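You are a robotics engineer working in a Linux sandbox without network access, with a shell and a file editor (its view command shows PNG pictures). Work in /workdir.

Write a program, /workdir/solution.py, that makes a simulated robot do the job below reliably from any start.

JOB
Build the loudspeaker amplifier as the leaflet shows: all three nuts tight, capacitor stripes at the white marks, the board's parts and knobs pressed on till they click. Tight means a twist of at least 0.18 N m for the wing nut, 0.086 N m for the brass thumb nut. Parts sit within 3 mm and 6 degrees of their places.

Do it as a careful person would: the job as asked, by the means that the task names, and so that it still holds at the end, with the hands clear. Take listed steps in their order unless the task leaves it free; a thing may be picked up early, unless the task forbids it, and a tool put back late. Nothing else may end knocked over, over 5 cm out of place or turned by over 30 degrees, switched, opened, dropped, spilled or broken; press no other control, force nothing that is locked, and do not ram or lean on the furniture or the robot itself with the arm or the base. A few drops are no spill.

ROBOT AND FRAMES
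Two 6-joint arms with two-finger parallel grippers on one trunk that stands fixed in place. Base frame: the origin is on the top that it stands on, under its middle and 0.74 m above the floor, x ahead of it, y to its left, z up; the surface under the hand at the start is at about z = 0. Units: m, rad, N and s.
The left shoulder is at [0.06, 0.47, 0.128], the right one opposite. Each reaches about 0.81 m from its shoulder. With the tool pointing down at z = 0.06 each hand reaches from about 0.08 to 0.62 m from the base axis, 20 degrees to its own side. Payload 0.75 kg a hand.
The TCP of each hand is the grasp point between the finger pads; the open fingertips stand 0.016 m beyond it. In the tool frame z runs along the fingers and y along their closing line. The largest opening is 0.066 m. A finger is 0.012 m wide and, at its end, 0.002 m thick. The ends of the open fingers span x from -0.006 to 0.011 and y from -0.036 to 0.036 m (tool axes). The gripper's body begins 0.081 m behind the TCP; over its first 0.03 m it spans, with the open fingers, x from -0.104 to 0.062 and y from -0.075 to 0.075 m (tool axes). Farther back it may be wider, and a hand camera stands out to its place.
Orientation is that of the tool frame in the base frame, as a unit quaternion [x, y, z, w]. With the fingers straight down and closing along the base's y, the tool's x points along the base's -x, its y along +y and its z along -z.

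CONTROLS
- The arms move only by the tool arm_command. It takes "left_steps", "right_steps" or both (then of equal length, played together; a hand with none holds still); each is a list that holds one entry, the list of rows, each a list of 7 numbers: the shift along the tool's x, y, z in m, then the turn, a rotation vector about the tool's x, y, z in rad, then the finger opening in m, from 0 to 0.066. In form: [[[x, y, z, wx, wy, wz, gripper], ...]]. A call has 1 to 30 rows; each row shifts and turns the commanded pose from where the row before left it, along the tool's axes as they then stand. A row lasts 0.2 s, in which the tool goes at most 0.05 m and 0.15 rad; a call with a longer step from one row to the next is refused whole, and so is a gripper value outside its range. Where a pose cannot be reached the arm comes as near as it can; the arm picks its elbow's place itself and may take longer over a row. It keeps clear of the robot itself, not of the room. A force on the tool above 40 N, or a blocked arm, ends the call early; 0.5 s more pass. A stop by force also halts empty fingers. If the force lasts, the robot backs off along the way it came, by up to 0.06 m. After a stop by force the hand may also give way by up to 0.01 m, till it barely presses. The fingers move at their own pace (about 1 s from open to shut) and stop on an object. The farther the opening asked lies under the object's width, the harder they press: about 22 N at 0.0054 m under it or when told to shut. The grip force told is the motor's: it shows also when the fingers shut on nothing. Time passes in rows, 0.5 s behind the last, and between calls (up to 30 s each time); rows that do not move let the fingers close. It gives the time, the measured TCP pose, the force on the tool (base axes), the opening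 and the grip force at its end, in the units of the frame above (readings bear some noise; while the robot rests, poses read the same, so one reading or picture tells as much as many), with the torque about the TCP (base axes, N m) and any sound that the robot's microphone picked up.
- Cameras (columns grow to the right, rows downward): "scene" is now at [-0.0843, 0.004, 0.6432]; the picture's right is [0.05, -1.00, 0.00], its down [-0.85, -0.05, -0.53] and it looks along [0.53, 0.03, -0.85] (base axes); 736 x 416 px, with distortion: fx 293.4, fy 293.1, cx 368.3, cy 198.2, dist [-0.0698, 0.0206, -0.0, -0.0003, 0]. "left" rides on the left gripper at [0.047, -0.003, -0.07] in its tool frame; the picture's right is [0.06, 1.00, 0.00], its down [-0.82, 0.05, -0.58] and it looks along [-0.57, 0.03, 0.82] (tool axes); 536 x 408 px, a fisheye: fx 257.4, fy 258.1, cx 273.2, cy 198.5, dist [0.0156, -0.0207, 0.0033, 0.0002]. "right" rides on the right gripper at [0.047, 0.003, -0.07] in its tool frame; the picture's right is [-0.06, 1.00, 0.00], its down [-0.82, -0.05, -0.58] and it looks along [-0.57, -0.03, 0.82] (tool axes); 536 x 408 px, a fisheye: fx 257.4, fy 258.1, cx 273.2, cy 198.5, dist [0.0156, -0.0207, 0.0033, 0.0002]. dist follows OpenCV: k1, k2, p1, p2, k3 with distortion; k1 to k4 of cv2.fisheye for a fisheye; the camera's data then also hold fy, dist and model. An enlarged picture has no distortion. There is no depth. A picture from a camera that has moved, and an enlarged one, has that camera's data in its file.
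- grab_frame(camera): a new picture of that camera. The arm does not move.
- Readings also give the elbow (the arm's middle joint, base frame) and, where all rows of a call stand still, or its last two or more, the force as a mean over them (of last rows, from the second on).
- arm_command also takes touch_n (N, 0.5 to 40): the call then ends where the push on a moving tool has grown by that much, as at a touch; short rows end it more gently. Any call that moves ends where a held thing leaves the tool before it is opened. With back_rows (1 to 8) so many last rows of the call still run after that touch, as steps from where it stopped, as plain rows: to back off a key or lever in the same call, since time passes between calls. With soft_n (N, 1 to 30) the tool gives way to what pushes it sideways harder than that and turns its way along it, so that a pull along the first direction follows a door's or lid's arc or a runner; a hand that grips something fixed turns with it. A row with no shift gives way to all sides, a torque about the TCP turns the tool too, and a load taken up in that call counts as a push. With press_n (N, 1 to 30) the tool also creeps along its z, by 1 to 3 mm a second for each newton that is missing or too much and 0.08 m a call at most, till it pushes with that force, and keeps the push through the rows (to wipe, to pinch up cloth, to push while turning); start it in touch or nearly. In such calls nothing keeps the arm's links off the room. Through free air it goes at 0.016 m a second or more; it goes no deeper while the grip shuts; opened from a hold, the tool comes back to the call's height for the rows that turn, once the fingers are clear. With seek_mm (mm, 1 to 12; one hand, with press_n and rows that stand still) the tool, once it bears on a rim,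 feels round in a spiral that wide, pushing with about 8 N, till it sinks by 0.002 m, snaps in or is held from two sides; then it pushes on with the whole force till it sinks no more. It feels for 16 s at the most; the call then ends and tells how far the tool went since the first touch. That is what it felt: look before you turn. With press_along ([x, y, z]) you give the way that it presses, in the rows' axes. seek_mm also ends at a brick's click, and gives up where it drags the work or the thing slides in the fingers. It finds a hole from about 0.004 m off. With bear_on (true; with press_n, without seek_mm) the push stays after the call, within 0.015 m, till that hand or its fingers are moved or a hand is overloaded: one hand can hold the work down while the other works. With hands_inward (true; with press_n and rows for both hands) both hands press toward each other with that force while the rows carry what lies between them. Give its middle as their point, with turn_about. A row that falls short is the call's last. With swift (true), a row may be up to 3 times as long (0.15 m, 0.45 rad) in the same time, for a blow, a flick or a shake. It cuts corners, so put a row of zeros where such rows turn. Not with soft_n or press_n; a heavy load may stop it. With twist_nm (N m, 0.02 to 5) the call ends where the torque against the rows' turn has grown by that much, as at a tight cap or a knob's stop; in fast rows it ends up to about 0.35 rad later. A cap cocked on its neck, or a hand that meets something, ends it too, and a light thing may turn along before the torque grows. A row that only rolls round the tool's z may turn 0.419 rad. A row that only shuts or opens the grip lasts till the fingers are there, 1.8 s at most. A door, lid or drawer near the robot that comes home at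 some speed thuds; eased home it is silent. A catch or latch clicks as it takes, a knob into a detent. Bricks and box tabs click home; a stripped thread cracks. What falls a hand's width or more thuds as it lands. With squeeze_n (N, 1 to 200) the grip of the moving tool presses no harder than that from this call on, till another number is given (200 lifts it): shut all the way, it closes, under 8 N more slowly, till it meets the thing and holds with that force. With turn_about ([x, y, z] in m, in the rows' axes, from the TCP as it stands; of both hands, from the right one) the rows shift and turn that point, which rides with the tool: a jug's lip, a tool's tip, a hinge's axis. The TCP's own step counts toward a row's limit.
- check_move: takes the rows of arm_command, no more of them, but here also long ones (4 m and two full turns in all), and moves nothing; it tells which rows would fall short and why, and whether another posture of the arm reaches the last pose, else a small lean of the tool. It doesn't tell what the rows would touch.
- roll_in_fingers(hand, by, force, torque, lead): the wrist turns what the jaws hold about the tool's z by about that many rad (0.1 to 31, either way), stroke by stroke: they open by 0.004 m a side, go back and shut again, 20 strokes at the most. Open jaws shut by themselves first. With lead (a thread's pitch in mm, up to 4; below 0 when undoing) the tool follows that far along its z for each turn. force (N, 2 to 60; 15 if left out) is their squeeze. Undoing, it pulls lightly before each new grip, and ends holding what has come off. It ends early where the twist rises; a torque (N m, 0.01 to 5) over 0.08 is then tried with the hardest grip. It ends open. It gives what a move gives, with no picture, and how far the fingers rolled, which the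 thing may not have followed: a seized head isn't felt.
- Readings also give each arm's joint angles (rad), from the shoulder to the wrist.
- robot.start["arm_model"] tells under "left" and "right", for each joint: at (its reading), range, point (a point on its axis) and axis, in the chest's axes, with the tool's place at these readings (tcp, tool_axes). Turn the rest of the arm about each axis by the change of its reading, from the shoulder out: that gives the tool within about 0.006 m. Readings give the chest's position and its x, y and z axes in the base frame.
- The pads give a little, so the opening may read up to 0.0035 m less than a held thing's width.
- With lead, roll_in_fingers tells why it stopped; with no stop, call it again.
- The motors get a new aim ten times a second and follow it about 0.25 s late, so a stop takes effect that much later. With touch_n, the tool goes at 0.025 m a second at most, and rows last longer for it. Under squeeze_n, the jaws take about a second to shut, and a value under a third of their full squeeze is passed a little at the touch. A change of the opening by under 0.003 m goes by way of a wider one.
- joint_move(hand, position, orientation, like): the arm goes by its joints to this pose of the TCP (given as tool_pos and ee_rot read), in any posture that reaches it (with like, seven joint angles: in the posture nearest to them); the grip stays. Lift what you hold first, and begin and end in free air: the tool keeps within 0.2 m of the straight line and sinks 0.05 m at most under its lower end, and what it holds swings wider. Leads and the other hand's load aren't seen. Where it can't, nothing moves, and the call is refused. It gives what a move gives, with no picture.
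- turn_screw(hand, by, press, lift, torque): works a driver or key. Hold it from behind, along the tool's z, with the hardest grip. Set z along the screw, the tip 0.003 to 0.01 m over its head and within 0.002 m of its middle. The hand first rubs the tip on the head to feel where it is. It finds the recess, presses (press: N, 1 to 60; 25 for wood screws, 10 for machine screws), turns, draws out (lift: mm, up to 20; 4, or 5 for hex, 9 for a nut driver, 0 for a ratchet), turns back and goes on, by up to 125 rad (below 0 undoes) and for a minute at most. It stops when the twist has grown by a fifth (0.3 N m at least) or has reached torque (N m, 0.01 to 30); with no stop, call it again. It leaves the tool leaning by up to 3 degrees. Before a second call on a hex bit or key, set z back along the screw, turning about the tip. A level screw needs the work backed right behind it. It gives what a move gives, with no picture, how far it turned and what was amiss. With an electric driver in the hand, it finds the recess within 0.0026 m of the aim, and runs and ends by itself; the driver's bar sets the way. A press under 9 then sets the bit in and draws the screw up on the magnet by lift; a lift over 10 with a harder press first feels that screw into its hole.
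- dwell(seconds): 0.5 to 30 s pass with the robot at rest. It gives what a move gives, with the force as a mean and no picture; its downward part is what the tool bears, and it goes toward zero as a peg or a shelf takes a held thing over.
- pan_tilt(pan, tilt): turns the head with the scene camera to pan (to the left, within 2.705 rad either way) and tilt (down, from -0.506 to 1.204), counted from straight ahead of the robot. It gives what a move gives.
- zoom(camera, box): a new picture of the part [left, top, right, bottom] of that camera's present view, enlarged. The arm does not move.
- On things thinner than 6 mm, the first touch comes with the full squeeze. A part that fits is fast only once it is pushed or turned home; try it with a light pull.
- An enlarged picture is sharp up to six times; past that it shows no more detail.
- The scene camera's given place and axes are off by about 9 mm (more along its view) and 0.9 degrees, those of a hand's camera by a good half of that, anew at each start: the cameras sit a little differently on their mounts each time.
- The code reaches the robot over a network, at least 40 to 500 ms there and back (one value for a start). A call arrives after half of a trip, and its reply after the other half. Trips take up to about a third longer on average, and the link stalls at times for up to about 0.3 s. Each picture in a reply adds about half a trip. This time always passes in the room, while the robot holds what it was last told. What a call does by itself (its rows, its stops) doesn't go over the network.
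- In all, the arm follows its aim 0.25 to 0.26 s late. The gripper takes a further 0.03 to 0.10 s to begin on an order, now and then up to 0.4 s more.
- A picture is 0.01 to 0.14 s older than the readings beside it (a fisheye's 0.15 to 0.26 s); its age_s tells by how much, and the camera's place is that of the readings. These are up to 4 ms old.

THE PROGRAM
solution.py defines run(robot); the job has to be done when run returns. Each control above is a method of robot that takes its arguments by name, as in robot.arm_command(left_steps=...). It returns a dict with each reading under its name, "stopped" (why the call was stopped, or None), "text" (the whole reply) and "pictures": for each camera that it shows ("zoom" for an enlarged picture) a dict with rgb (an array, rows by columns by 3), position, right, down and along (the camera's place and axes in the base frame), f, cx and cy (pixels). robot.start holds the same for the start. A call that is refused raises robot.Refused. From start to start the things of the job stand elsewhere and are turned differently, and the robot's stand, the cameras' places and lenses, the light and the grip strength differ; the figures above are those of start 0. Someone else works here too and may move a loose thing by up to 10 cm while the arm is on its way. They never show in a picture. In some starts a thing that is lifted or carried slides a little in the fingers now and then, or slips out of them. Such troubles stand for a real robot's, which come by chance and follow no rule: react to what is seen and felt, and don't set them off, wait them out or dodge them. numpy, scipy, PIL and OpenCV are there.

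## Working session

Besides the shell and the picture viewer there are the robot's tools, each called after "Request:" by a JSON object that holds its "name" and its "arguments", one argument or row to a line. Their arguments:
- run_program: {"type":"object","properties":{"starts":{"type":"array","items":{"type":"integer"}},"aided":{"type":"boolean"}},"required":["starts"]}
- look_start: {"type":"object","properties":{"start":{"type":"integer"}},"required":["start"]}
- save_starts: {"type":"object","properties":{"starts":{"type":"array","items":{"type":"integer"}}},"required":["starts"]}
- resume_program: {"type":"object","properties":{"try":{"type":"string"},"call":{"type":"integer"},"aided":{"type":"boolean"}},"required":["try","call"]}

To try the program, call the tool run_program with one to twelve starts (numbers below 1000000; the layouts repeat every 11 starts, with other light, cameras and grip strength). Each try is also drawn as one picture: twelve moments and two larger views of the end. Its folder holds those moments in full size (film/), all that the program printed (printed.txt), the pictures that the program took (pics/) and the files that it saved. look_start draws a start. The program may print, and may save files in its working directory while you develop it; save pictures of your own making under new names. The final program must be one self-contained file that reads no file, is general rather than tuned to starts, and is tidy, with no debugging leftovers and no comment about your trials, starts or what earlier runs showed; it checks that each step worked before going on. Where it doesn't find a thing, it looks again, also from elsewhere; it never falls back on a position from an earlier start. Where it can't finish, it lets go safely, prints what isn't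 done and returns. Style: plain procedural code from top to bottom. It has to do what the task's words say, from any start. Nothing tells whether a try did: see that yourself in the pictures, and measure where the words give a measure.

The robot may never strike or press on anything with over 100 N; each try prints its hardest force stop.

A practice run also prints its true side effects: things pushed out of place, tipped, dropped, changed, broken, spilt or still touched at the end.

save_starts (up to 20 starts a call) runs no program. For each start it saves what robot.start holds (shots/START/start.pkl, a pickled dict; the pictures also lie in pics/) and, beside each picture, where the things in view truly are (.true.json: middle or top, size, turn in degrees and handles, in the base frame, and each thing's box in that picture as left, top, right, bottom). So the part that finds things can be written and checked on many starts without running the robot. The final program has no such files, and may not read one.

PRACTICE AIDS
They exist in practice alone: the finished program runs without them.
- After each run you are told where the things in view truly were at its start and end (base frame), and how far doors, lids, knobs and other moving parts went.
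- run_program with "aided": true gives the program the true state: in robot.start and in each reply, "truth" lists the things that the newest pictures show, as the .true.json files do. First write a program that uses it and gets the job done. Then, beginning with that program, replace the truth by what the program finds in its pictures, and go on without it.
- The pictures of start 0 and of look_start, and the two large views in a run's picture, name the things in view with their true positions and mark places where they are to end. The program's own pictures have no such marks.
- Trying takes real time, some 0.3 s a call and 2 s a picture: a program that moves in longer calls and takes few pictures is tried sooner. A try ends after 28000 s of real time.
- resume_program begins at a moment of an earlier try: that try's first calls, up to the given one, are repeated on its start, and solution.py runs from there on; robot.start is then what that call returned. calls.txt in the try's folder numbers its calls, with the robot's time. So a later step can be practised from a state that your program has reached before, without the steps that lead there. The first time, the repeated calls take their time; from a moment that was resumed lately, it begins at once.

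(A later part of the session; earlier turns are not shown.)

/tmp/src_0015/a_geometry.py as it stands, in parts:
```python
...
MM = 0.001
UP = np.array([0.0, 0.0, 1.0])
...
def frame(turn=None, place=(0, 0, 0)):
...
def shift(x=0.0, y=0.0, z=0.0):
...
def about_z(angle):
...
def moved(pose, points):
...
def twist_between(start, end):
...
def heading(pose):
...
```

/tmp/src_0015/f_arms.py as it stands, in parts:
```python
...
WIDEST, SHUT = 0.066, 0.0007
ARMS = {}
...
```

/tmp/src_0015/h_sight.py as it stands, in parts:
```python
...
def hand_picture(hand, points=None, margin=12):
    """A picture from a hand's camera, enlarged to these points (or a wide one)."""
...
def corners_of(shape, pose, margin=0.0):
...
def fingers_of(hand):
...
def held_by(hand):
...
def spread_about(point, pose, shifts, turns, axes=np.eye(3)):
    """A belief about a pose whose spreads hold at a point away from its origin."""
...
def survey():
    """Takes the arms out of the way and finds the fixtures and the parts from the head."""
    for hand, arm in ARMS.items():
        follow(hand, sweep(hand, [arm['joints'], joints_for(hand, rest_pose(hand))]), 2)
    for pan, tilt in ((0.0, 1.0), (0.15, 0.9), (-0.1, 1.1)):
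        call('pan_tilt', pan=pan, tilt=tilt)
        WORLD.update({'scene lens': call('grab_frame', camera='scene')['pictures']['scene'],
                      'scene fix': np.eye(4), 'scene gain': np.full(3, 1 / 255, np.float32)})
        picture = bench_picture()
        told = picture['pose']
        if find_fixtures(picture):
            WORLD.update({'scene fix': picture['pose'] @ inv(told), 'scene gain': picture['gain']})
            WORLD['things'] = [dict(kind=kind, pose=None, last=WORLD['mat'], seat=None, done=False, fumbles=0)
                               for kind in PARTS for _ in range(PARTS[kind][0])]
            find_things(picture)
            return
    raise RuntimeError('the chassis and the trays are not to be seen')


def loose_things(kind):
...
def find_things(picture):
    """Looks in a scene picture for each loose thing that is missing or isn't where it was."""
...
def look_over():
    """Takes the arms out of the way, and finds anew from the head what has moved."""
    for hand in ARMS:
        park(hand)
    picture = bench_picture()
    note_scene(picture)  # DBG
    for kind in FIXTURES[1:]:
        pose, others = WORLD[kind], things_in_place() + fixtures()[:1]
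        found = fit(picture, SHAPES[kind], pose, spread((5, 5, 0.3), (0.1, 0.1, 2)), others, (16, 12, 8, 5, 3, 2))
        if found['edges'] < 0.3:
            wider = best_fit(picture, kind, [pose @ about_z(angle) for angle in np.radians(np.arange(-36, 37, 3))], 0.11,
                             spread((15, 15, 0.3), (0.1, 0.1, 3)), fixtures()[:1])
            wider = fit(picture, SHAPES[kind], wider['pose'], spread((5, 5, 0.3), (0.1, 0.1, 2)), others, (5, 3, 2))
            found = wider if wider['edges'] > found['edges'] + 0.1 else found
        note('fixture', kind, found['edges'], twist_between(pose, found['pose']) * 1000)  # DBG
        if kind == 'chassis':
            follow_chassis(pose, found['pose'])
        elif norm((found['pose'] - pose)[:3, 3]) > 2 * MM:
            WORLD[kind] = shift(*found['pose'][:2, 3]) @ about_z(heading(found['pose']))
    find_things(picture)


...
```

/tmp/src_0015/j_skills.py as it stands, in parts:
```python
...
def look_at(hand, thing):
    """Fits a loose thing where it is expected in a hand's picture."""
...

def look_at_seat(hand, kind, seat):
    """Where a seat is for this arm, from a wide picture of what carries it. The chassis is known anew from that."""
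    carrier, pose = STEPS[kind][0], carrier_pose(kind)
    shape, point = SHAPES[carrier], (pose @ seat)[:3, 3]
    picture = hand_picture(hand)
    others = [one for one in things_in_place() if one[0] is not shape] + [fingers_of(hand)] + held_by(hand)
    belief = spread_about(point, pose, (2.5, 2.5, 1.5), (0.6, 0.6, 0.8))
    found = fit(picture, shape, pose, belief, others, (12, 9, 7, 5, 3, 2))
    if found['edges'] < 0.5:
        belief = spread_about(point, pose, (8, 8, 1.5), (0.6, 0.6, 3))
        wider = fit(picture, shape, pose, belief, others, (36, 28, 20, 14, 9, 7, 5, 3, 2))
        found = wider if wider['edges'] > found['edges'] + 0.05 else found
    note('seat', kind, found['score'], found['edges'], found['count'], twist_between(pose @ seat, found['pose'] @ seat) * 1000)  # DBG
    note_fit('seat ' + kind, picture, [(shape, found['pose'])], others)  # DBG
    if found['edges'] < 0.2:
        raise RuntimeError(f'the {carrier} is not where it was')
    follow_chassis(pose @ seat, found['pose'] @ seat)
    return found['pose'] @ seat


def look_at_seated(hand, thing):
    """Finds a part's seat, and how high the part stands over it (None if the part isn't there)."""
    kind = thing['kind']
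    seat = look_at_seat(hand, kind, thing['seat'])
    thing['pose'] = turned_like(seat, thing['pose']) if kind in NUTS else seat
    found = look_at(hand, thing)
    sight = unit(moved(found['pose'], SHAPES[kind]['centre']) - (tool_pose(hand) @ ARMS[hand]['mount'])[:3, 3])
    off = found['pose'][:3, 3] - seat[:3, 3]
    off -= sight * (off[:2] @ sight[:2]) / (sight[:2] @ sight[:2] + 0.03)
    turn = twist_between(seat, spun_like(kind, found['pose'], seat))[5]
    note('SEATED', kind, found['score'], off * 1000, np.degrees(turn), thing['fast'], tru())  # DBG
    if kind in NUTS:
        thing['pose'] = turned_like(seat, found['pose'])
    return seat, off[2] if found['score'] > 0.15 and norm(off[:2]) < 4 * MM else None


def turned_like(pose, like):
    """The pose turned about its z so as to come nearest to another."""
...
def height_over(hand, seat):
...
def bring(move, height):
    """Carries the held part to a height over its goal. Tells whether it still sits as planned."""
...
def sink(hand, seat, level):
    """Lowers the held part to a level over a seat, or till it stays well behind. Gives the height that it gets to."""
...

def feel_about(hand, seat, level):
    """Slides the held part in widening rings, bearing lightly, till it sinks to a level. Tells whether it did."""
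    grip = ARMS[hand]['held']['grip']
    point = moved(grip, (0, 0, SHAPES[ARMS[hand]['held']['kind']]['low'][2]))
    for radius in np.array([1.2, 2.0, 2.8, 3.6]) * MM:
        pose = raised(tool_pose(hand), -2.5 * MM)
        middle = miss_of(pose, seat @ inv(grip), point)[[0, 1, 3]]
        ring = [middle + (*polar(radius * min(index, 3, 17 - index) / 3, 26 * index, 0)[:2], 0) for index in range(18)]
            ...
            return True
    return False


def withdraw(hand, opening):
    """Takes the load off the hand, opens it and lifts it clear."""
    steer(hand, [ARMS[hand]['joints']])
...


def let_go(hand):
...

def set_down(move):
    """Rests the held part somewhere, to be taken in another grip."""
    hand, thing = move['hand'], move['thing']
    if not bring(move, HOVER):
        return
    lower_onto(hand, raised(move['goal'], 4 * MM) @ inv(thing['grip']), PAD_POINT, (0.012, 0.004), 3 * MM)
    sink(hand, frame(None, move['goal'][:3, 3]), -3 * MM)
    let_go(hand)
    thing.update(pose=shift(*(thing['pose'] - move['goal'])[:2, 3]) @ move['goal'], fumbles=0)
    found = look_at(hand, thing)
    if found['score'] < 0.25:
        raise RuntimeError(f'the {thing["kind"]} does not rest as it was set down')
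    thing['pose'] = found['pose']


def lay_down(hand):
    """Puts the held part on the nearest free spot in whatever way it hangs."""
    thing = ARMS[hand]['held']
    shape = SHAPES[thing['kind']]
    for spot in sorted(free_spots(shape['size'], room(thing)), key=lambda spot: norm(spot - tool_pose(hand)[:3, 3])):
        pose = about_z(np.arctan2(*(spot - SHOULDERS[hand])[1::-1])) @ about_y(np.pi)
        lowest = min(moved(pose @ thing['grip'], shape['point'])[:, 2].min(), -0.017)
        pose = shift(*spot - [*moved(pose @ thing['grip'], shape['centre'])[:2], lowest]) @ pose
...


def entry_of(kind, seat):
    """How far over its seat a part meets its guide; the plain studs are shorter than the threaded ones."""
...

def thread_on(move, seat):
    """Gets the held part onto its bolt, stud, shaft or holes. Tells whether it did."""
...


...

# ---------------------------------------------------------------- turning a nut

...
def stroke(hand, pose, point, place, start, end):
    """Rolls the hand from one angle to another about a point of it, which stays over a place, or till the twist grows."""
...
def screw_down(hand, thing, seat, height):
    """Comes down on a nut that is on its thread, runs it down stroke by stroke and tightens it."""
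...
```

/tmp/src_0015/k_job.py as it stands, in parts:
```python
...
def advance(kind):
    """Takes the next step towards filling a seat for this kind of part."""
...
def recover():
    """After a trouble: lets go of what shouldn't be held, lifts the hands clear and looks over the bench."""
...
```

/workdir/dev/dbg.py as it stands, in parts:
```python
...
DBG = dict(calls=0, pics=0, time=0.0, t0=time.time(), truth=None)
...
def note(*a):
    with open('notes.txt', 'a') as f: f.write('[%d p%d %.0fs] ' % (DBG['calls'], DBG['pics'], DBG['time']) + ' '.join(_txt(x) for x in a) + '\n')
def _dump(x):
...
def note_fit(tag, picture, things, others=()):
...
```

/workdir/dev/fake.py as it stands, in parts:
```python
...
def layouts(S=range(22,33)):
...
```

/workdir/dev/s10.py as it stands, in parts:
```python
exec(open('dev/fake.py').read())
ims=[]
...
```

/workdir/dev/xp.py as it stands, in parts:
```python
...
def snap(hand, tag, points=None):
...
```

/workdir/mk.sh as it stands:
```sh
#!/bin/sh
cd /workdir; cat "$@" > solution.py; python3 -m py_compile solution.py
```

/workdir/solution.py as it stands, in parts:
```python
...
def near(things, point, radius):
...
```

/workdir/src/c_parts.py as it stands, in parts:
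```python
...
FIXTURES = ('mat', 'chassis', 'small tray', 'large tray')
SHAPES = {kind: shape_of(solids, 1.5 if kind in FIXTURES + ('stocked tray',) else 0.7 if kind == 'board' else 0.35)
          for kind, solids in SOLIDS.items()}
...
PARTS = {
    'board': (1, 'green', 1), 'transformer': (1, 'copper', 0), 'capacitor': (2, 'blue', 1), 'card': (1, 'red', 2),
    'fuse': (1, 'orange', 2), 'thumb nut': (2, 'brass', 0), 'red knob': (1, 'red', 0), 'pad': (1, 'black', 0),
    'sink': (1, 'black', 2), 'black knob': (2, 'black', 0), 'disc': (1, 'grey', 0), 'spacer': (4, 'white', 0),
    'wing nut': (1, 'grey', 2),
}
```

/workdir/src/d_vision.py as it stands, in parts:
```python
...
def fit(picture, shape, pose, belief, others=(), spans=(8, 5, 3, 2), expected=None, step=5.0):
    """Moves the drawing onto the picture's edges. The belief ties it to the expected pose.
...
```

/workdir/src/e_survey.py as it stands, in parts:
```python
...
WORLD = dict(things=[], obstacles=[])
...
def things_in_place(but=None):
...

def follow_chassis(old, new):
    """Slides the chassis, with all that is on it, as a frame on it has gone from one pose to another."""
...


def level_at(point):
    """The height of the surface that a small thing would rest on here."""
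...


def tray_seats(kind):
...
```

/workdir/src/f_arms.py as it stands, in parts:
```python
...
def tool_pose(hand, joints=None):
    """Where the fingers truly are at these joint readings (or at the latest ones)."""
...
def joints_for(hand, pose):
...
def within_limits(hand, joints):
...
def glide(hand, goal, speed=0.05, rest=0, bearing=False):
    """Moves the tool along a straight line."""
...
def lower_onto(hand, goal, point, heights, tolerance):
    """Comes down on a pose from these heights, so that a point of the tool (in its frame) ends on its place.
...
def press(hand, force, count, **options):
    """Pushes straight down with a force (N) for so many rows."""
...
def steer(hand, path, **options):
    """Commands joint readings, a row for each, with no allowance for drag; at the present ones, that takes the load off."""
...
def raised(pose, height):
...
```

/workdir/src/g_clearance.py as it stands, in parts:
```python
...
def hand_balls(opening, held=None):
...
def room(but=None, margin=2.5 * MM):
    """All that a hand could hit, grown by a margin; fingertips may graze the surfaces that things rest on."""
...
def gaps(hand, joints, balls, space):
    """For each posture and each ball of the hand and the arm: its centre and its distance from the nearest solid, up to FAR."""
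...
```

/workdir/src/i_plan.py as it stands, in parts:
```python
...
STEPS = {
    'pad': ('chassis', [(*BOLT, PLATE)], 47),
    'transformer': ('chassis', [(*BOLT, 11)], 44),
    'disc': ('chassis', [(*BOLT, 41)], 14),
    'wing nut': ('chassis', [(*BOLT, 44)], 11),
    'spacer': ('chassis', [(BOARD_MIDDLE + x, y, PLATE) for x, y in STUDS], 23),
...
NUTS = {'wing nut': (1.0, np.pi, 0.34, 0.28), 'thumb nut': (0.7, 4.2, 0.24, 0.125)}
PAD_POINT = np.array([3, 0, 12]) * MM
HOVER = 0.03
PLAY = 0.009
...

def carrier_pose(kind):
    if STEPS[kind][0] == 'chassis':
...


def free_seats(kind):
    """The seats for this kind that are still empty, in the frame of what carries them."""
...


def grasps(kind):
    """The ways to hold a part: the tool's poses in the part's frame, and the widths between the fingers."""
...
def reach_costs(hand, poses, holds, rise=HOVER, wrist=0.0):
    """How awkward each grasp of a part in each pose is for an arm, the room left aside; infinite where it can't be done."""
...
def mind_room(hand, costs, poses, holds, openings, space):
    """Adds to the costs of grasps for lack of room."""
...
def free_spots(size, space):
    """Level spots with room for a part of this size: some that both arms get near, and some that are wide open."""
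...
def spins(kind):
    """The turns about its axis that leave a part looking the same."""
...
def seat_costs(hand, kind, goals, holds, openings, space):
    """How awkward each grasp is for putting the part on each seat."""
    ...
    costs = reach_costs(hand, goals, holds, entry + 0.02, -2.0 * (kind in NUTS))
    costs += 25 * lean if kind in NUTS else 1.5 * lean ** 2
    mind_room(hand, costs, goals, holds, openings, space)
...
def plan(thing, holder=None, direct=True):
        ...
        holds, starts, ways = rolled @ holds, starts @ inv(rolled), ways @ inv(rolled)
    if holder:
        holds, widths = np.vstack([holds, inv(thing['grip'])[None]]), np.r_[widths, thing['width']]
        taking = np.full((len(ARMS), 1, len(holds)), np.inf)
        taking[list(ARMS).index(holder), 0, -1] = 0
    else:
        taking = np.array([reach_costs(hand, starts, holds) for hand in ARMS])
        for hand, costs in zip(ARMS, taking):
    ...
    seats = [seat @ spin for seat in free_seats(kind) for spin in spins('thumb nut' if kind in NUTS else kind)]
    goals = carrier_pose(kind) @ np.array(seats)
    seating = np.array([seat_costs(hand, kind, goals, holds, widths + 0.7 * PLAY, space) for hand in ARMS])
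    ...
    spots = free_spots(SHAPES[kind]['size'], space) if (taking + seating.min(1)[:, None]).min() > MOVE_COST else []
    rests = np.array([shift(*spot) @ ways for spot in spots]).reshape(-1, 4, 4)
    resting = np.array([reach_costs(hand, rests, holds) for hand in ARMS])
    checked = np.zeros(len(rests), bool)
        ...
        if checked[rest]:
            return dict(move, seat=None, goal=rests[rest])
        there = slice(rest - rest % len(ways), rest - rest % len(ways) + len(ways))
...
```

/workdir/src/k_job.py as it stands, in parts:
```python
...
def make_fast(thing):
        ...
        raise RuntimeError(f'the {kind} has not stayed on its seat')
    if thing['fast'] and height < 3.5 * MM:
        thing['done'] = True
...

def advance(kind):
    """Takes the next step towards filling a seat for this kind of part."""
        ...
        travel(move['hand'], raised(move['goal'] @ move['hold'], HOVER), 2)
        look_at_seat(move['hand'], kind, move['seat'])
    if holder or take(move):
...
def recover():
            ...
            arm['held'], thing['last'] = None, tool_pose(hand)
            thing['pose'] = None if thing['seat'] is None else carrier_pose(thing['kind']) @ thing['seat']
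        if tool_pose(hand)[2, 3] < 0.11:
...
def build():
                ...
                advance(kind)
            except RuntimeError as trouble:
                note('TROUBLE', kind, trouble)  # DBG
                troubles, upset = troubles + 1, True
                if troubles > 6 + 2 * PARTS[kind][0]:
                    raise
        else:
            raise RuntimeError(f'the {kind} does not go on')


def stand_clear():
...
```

View /workdir/pics/a.png

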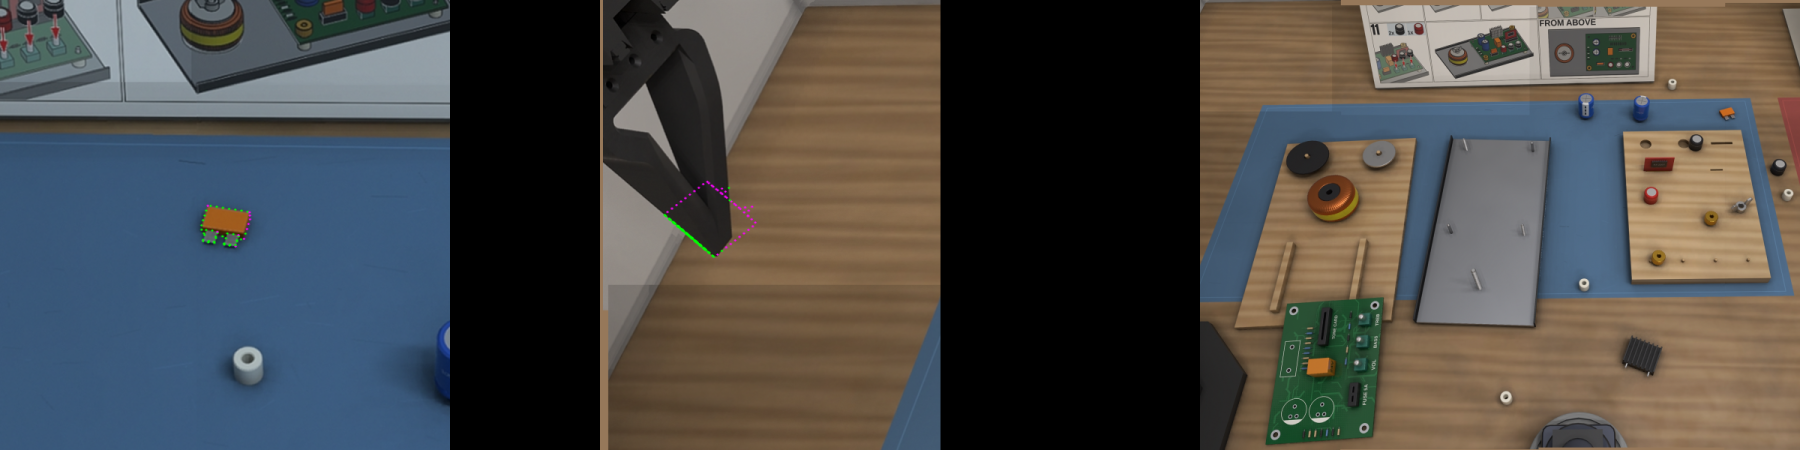

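```bash
cd /workdir && cat > dev/t5.py <<'E'
exec(open('dev/fake.py').read())
next(layouts([23]))
for kind in STEPS:
    if kind=='fuse': break
    for t in loose_things(kind):
        s=free_seats(kind)[0];t.update(pose=carrier_pose(kind)@s,seat=s,done=True)
t=loose_things('fuse')[0];space=room(t);holds,widths=grasps('fuse')
print(t['pose'], np.degrees(heading(WORLD['chassis'])))
starts=np.array([t['pose']@s for s in spins('fuse')])
pit=np.tile(np.arange(-180,180,5),4);idx=np.repeat(np.arange(4),72)
for hand in ARMS:
    c=reach_costs(hand,starts,holds);mind_room(hand,c,starts,holds,widths+PLAY,space)
    print(hand,'take',[(int(i),int(p)) for i,p in zip(idx[np.isfinite(c[0])],pit[np.isfinite(c[0])])])
    goals=carrier_pose('fuse')@np.array([free_seats('fuse')[0]@s for s in spins('fuse')])
    c=seat_costs(hand,'fuse',goals,holds,widths+0.7*PLAY,space)
    print(hand,'seat',[(int(i),int(p),round(float(x),1)) for i,p,x in zip(idx[np.isfinite(c[0])],pit[np.isfinite(c[0])],c[0][np.isfinite(c[0])]) if i<2])
print(np.round(free_spots(SHAPES['fuse']['size'],space),2).tolist())
E
python3 dev/t5.py | sed 's/, /,/g'
```

```text
[[ 0.196  0.015  0.98   0.427]
 [ 0.98   0.007 -0.196  0.066]
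 [-0.01   1.    -0.014  0.002]
 [ 0.     0.     0.     1.   ]] -90.31097976984846
left take [(1,80),(1,85),(1,90),(1,95),(1,100),(1,105),(1,110),(1,115),(1,120),(1,125),(1,130),(3,-150),(3,-145),(3,-140),(3,-135),(3,-130),(3,-125),(3,-120),(3,-115),(3,-110),(3,-105),(3,-100),(3,-95),(3,-90)]
left seat [(0,-30,0.7),(0,-25,0.5),(0,-20,0.4),(0,-15,0.3),(0,-10,0.2),(0,-5,0.1),(0,0,0.0),(0,5,0.0),(0,10,0.1),(0,15,0.1),(0,20,0.2),(0,25,0.4),(0,30,0.5),(0,35,0.8),(0,40,1.4),(1,-20,0.3),(1,-15,0.1),(1,-10,0.1),(1,-5,0.0),(1,0,0.0),(1,5,0.2),(1,10,0.3),(1,15,0.7),(1,20,2.8),(1,25,5.0)]
right take []
right seat [(0,25,0.7),(0,30,0.7),(0,35,0.9),(1,-15,0.4),(1,-10,0.1),(1,-5,0.0),(1,0,0.0),(1,5,0.2),(1,10,0.3),(1,15,0.7),(1,20,2.8),(1,25,5.0)]
[[0.32,0.0,0.0],[0.3,-0.04,0.0],[0.36,-0.01,0.0],[0.3,0.05,0.0],[0.4,0.0,0.0],[0.36,0.03,0.0],[0.06,0.08,0.0],[0.06,-0.09,0.0],[0.34,-0.06,0.0],[0.15,-0.13,0.0],[0.3,0.14,0.0],[0.32,0.21,0.0],[0.4,0.18,0.0],[0.46,-0.34,0.0],[0.38,-0.22,0.01],[0.38,-0.16,0.01]]
```

```bash
cd /workdir && cat >> dev/t5.py <<'E'
print('---')
for hand in ARMS:
  for g in (0,1):
    for p in (-45,-35,30,35,45):
        h=np.nonzero((idx==1)&(pit==p))[0][0];T=goals[g]@holds[h];q=joints_for(hand,T)
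        balls=hand_balls(widths[h]+0.7*PLAY);c,gap=gaps(hand,q[None],balls,space);k=gap[0].argmin()
        print(hand,g,p,'lean',T[:2,2].round(1),'q',q.round(1),within_limits(hand,q),'gap %.1f'%(gap[0,k]*1000),(balls[k]*1000).round() if k<len(balls) else 'arm',(moved(inv(carrier_pose('fuse')),c[0,k])*1000).round())
E
python3 dev/t5.py | sed -n '/---/,$p' | sed -E 's/ +/ /g'
```

```text
---
left 0 -45 lean [ 0.7 -0. ] q [-1.7 0.5 1.7 0.8 1.2 -2.1] True gap -31.3 [ 0. 0. -200. 36.] [ -32. -187. 169.]
left 0 -35 lean [ 0.6 -0. ] q [-1.7 0.4 1.7 0.7 1.1 -2. ] True gap -25.3 [ 0. 0. -200. 36.] [ -32. -158. 192.]
left 0 30 lean [-0.5 0. ] q [-1.1 0.5 1.5 -0.5 1.4 -1. ] True gap -4.1 [-6. 20. -9. 5.] [-52. -11. 30.]
left 0 35 lean [-0.6 0. ] q [-1.1 0.6 1.5 -0.5 1.4 -0.9] True gap -5.1 [-6. 20. -9. 5.] [-52. -10. 28.]
left 0 45 lean [-0.7 0. ] q [-1.1 0.7 1.4 -0.7 1.5 -0.9] True gap -6.5 [-6. 20. -9. 5.] [-52. -8. 25.]
left 1 -45 lean [-0.7 0. ] q [-1.1 0.6 1.4 -0.7 1.5 2.3] True gap -4.1 [ 8. -20. -9. 5.] [-52. -11. 28.]
left 1 -35 lean [-0.6 0. ] q [-1.1 0.6 1.5 -0.5 1.4 2.2] True gap -2.2 [ 8. -20. -9. 5.] [-52. -13. 31.]
left 1 30 lean [ 0.5 -0. ] q [-1.6 0.4 1.7 0.6 1.1 1.2] True gap -26.6 [ -85. 12. -122. 19.] [ -20. -182. 88.]
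left 1 35 lean [ 0.6 -0. ] q [-1.7 0.4 1.7 0.7 1.1 1.1] True gap -27.6 [ 0. 0. -200. 36.] [ -32. -163. 188.]
left 1 45 lean [ 0.7 -0. ] q [-1.7 0.5 1.7 0.8 1.2 1. ] True gap -30.6 [ 0. 0. -200. 36.] [ -32. -191. 164.]
right 0 -45 lean [ 0.7 -0. ] q [ 1.7 0.7 1.3 -0.8 1.4 2. ] True gap -78.2 arm [ 9. -181. 187.]
right 0 -35 lean [ 0.6 -0. ] q [ 1.6 0.7 1.3 -0.6 1.3 1.9] True gap -53.3 arm [ 10. -155. 208.]
right 0 30 lean [-0.5 0. ] q [1.2 0.8 1. 0.5 1.5 1.1] True gap -4.1 [-6. 20. -9. 5.] [-52. -11. 30.]
right 0 35 lean [-0.6 0. ] q [1.2 0.8 1. 0.6 1.6 1.1] True gap -5.1 [-6. 20. -9. 5.] [-52. -10. 28.]
right 0 45 lean [-0.7 0. ] q [1.1 0.9 0.9 0.7 1.7 1.1] True gap -6.5 [-6. 20. -9. 5.] [-52. -8. 25.]
right 1 -45 lean [-0.7 0. ] q [ 1.1 0.9 0.9 0.7 1.7 -2.1] True gap -4.1 [ 8. -20. -9. 5.] [-52. -11. 28.]
right 1 -35 lean [-0.6 0. ] q [ 1.2 0.8 1. 0.6 1.6 -2. ] True gap -2.2 [ 8. -20. -9. 5.] [-52. -13. 31.]
right 1 30 lean [ 0.5 -0. ] q [ 1.6 0.7 1.3 -0.5 1.3 -1.3] True gap -43.7 arm [ 10. -145. 214.]
right 1 35 lean [ 0.6 -0. ] q [ 1.7 0.7 1.3 -0.6 1.3 -1.3] True gap -58.0 arm [ 10. -159. 205.]
right 1 45 lean [ 0.7 -0. ] q [ 1.7 0.7 1.3 -0.8 1.4 -1.2] True gap -76.4 arm [ 9. -185. 183.]
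```

```bash
cd /workdir && python3 - <<'E'
def sub(path, old, new, count=1):
    s=open(path).read()
    assert s.count(old)>=1, (path, old)
    open(path,'w').write(s.replace(old,new,count))
def cut(path, a, b, new):
    s=open(path).read(); i=s.index(a); j=s.index(b,i)
    open(path,'w').write(s[:i]+new+s[j:])
J='src/j_skills.py'
cut(J,'def look_at_seat(','def look_at_seated(','''def look_at_seat(hand, carrier, seat):
    """Where a seat is for this arm, from a wide picture of what carries it, which is known anew from that."""
    shape, pose = SHAPES[carrier], pose_of(carrier)
    point = (pose @ seat)[:3, 3]
    picture = hand_picture(hand)
    others = [one for one in things_in_place() if one[0] is not shape] + [fingers_of(hand)] + held_by(hand)
    belief = spread_about(point, pose, (2.5, 2.5, 1.5), (0.6, 0.6, 0.8))
    found = fit(picture, shape, pose, belief, others, (12, 9, 7, 5, 3, 2))
    if found['edges'] < 0.5:
        belief = spread_about(point, pose, (8, 8, 1.5), (0.6, 0.6, 3))
        wider = fit(picture, shape, pose, belief, others, (36, 28, 20, 14, 9, 7, 5, 3, 2))
        found = wider if wider['edges'] > found['edges'] + 0.05 else found
    note('seat', carrier, found['score'], found['edges'], found['count'], twist_between(pose @ seat, found['pose'] @ seat) * 1000)  # DBG
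    note_fit('seat ' + carrier, picture, [(shape, found['pose'])], others)  # DBG
    if found['edges'] < 0.2:
        raise RuntimeError(f'the {carrier} is not where it was')
    follow_fixture('chassis' if carrier == 'board' else carrier, pose @ seat, found['pose'] @ seat)
    return found['pose'] @ seat


''')
sub(J,"seat = look_at_seat(hand, kind, thing['seat'])","seat = look_at_seat(hand, STEPS[kind][0], thing['seat'])")
sub(J,"""    if kind in NUTS:
        thing['pose'] = turned_like(seat, found['pose'])
    return seat, off[2] if found['score'] > 0.15 and norm(off[:2]) < 4 * MM else None""","""    thing['pose'] = turned_like(seat, found['pose']) if kind in NUTS else seat
    return seat, off[2] if found['score'] > 0.15 and norm(off[:2]) < 4 * MM else None""")
cut(J,'def feel_about(','def withdraw(','')
cut(J,'def set_down(','def lay_down(','''def set_down(move):
    """Rests the held part on a free spot or in its slot in the tray, to be taken in another grip."""
    hand, thing, goal = move['hand'], move['thing'], move['goal']
    if not bring(move, HOVER):
        return
    if move['slot']:
        goal = look_at_seat(hand, 'small tray', inv(WORLD['small tray']) @ goal)
        if not thread_on(hand, goal, 6 * MM):
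            return fumble(hand)
        sink(hand, goal, -2 * MM)
    else:
        lower_onto(hand, raised(goal, 4 * MM) @ inv(thing['grip']), PAD_POINT, (0.012, 0.004), 3 * MM)
        sink(hand, frame(None, goal[:3, 3]), -3 * MM)
    let_go(hand)
    thing.update(pose=shift(*(thing['pose'] - move['goal'])[:2, 3]) @ move['goal'], fumbles=0)
    found = look_at(hand, thing)
    if found['score'] < 0.2:
        raise RuntimeError(f'the {thing["kind"]} does not rest as it was set down')
    thing['pose'] = found['pose']


''')
cut(J,'def thread_on(','# ---------------------------------------------------------------- turning a nut','''def offer(hand, seat, entry):
    """Lowers the held part onto the guide that begins so high over a seat. Gives the height that it gets to."""
    thing = ARMS[hand]['held']
    foot = moved(thing['grip'], (0, 0, SHAPES[thing['kind']]['low'][2]))
    lower_onto(hand, raised(seat, entry + 2.5 * MM) @ inv(thing['grip']), foot, (0.016, 0.009, 0.004), 0.7 * MM)
    note('offered', twist_between(seat, tool_pose(hand) @ thing['grip']) * 1000)  # DBG
    snap(hand, 'offered ' + thing['kind'], corners_of(SHAPES[thing['kind']], seat, 0.012))  # DBG
    height = sink(hand, seat, entry - 5.5 * MM)
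    note('sunk', (inv(seat) @ tool_pose(hand) @ thing['grip'])[:3, 3] * 1000)  # DBG
    return height


def thread_on(hand, seat, entry):
    """Gets the held part onto its bolt or stud or into its slot, feeling for it if need be. Tells whether it did."""
    if offer(hand, seat, entry) > entry - 2.5 * MM:
        thing = ARMS[hand]['held']  # DBG
        snap(hand, 'sunk ' + thing['kind'], corners_of(SHAPES[thing['kind']], seat, 0.012))  # DBG
        press(hand, 5, 3, seek_mm=4)
        note('sought', (inv(seat) @ tool_pose(hand) @ thing['grip'])[:3, 3] * 1000)  # DBG
        snap(hand, 'sought ' + thing['kind'], corners_of(SHAPES[thing['kind']], seat, 0.012))  # DBG
    return height_over(hand, seat) < entry - 2.5 * MM


def click_on(hand, seat, entry):
    """Presses the held part on till it clicks, feeling for its holes if it stays on their rims. Tells whether it clicked."""
    WORLD['clicked'] = False
    offer(hand, seat, entry)
    for force, feel in ((6, False), (6, True), (9, False), (13, False)):
        if not WORLD['clicked'] and (not feel or height_over(hand, seat) > 2.5 * MM):
            press(hand, force, 3 if feel else 10, **{'seek_mm': 4} if feel else {})
            thing = ARMS[hand]['held']  # DBG
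            note('pressed', force, feel, (inv(seat) @ tool_pose(hand) @ thing['grip'])[:3, 3] * 1000)  # DBG
            if not WORLD['clicked']: snap(hand, 'pressed ' + thing['kind'], corners_of(SHAPES[thing['kind']], seat, 0.012))  # DBG
    return WORLD['clicked']


def fumble(hand):
    """Lifts a part that did not go on, for another try."""
    note('FUMBLE')  # DBG
    ARMS[hand]['held']['fumbles'] += 1
    steer(hand, [ARMS[hand]['joints']])
    glide(hand, raised(tool_pose(hand), 0.025), 0.03)


def put_on(move):
    """Puts the held part on its seat and lets go; a nut gets its first turn."""
    hand, thing = move['hand'], move['thing']
    kind, carrier = thing['kind'], STEPS[thing['kind']][0]
    entry, clicks = entry_of(kind, move['seat']), carrier == 'board' and kind not in NUTS
    if not bring(move, entry + 0.022):
        return
    seat = pose_of(carrier) @ move['seat'] if kind == 'board' else look_at_seat(hand, carrier, move['seat'])
    if not (click_on if clicks else thread_on)(hand, seat, entry):
        return fumble(hand)
    thing.update(seat=move['seat'], hand=hand, fast=False, done=clicks,
                 over=inv(WORLD['chassis']) @ raised(seat @ inv(thing['grip']), HOVER))
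    if kind in NUTS:
        joints, point = ARMS[hand]['joints'], moved(thing['grip'], (0, 0, 0))
        place = moved(tool_pose(hand), point)
        stroke(hand, raised(tool_pose(hand), -5 * MM), point, place, joints[5], min(joints[5] + 4, 2.1))
    elif not clicks:
        thing['fast'] = sink(hand, seat, -2 * MM) < 2.5 * MM
    let_go(hand)
    thing['pose'] = turned_like(pose_of(carrier) @ move['seat'], thing['pose']) if kind in NUTS else pose_of(carrier) @ move['seat']
    if clicks: snap(hand, 'done ' + kind, corners_of(SHAPES[kind], seat, 0.012))  # DBG


''')
E_='src/e_survey.py'
cut(E_,'def follow_chassis(','def level_at(','''def pose_of(carrier):
    return WORLD[carrier] if carrier in FIXTURES else next(thing['pose'] for thing in WORLD['things'] if thing['kind'] == carrier)


def follow_fixture(kind, old, new):
    """Slides a tray, or the chassis with all that is on it, as a frame on it has gone from one pose to another."""
    change = shift(*new[:2, 3]) @ about_z(twist_between(old, new)[5]) @ shift(*-old[:2, 3])
    WORLD[kind] = change @ WORLD[kind]
    for thing in WORLD['things']:
        if kind == 'chassis' and thing['seat'] is not None and thing['pose'] is not None:
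            thing['pose'] = change @ thing['pose']


''')
H='src/h_sight.py'
cut(H,"        if kind == 'chassis':\n            follow_chassis","    find_things(picture)\n\n\ndef hunt","        follow_fixture(kind, pose, found['pose'])\n")
I='src/i_plan.py'
cut(I,'def carrier_pose(','def free_seats(','')
sub(I,"goals = carrier_pose(kind) @ np.array(seats)","goals = pose_of(STEPS[kind][0]) @ np.array(seats)")
sub(I,"costs += 25 * lean if kind in NUTS else 1.5 * lean ** 2","costs += 25 * lean if kind in NUTS else (9 if kind == 'fuse' else 1.5) * lean ** 2")
sub(I,"""    rests = np.array([shift(*spot) @ ways for spot in spots]).reshape(-1, 4, 4)
""","""    slots = [slot @ spin for slot in tray_seats(kind) for spin in spins(kind) if spots and kind == 'fuse']
    rests = np.array([shift(*spot) @ way for spot in spots for way in ways] + slots).reshape(-1, 4, 4)
""")
sub(I,"return dict(move, seat=None, goal=rests[rest])","return dict(move, seat=None, goal=rests[rest], slot=rest >= len(rests) - len(slots))")
K='src/k_job.py'
cut(K,"    if thing['fast'] and height < 3.5 * MM:","def advance(","""    if height < (4.5 if thing['fast'] else 3) * MM and (thing['fast'] or kind not in NUTS):
        thing['done'] = True
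    elif kind in NUTS:
        screw_down(hand, thing, seat, min(max(height, 0), entry_of(kind, thing['seat']) - 4 * MM))
    else:
        note('NOT FAST', kind)  # DBG
        thing.update(pose=raised(seat, height), seat=None)


""")
sub(K,"""        if holder:
            lay_down(holder)
        raise""","""        if holder:
            lay_down(holder)
        for thing in known:
            WORLD['misses'].append((kind, thing['pose']))
            thing.update(pose=None, last=thing['pose'])
        raise""")
sub(K,"look_at_seat(move['hand'], kind, move['seat'])","look_at_seat(move['hand'], 'chassis', move['seat'])")
sub(K,"carrier_pose(thing['kind']) @ thing['seat']","pose_of(STEPS[thing['kind']][0]) @ thing['seat']")
sub(K,"""            except RuntimeError as trouble:
                note('TROUBLE', kind, trouble)  # DBG
                troubles, upset = troubles + 1, True
                if troubles > 6 + 2 * PARTS[kind][0]:
                    raise
""","""            except RuntimeError as trouble:
                note('TROUBLE', kind, trouble)  # DBG
                troubles, upset = troubles + 1, True
                if troubles > 3 + PARTS[kind][0] and give_up(kind): break  # DBG
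                if troubles > 6 + 2 * PARTS[kind][0]:
                    raise
            except Exception: troubles, upset = troubles + 1, crashed(troubles)  # DBG
            if overtime(): return  # DBG
""")
E
grep -n "carrier_pose\|follow_chassis" src/*.py; sed -i 's/carrier_pose(kind)/pose_of(STEPS[kind][0])/g; s/carrier_pose(.fuse.)/pose_of("board")/g' dev/t2.py dev/t5.py
cat >> dev/dbg.py <<'E'
def crashed(troubles):
    import traceback
    note('CRASH', traceback.format_exc().replace('\n', ' | ')[-900:])
    if troubles > 5: raise RuntimeError('crashes')
    return True
def overtime():
    late = time.time() - DBG['t0'] > 60 * CAP_MIN
    if late: note('OVERTIME')
    return late
def give_up(kind):
    note('GIVE UP', kind)
    for h, a in ARMS.items():
        if a['held'] and a['width'] > SHUT and a['held']['seat'] is None: lay_down(h)
    for t in WORLD['things']:
        if t['seat'] is not None and not t['done']: t['done'] = True
    if kind == 'board': raise RuntimeError('no board')
    recover()
    return True
CAP_MIN = 105
E
sed -i "s/DBG\['time'\]) + ' '.join/DBG['time'], (time.time() - DBG['t0']) \/ 60) + ' '.join/; s/'\[%d p%d %.0fs\] '/'[%d p%d %.0fs %.0fm] '/" dev/dbg.py; head -9 dev/dbg.py | tail -2
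dev/par.sh dev/t2.py | sed -E 's/^([0-9]+ [0-9]+s [0-9]+ hops).*(\| fuse[^|]*).*/\1 \2/' | cut -c1-300
```

```text
    return str(a)
def note(*a):
22 27s 24 hops | fuse(5.0) R-56>35
23 9s 23 hops | fuse(3.5) L-4>-5@35,3ly R-50>40@35,-23 R0>0
24 10s 24 hops | fuse(3.5) R0>0@26,-13ly R-45>45@35,-22 R0>0
25 6s 21 hops | fuse(2.1) R34>-55@36,-22 R0>0
26 11s 23 hops | fuse(3.8) R1>0@28,-14ly R-50>40@36,-18 R-10>-10
27 14s 24 hops | fuse(3.6) R3>5@46,-28ly R-45>45@35,-21 R-5>-5
28 14s 23 hops | fuse(3.5) L1>0@7,14ly R35>-55@35,-24 R0>0
29 22s 25 hops | fuse(3.5) R1>0@40,-18ly R-50>40@38,-22 R0>0
30 26s 26 hops | fuse(4.2) R0>0@30,-14ly R-55>35@36,-23 R-15>-15 
31 9s 23 hops | fuse(4.7) L-1>0@28,-2ly R40>-50@37,-12 R-20>-20
32 7s 23 hops | fuse(1.9) R-44>45@36,-23 R0>0
```

```bash
cd /workdir && python3 - <<'E'
s=open('src/i_plan.py').read()
s=s.replace("""    slots = [slot @ spin for slot in tray_seats(kind) for spin in spins(kind) if spots and kind == 'fuse']
""","""    slots = [slot @ spin for slot in tray_seats(kind) for spin in spins(kind)
             if spots and kind == 'fuse' and not near(things_in_place(thing), slot[:3, 3], 0.008)]
""")
open('src/i_plan.py','w').write(s)
E
./mk.sh src/*.py dev/dbg.py dev/xp.py && python3 -m pyflakes solution.py 2>/dev/null | head; df -h /workdir | tail -1; du -sh runs; grep -n "^def note\b" -A2 solution.py | cut -c1-200
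```

```text
/dev/vda        252G  2.3G   79G   3% /
784M	runs
2126:def note(*a):
2127-    with open('notes.txt', 'a') as f: f.write('[%d p%d %.0fs %.0fm] ' % (DBG['calls'], DBG['pics'], DBG['time'], (time.time() - DBG['t0']) / 60) + ' '.join(_txt(x) for x in a) + '\n')
2128-def _dump(x):
```

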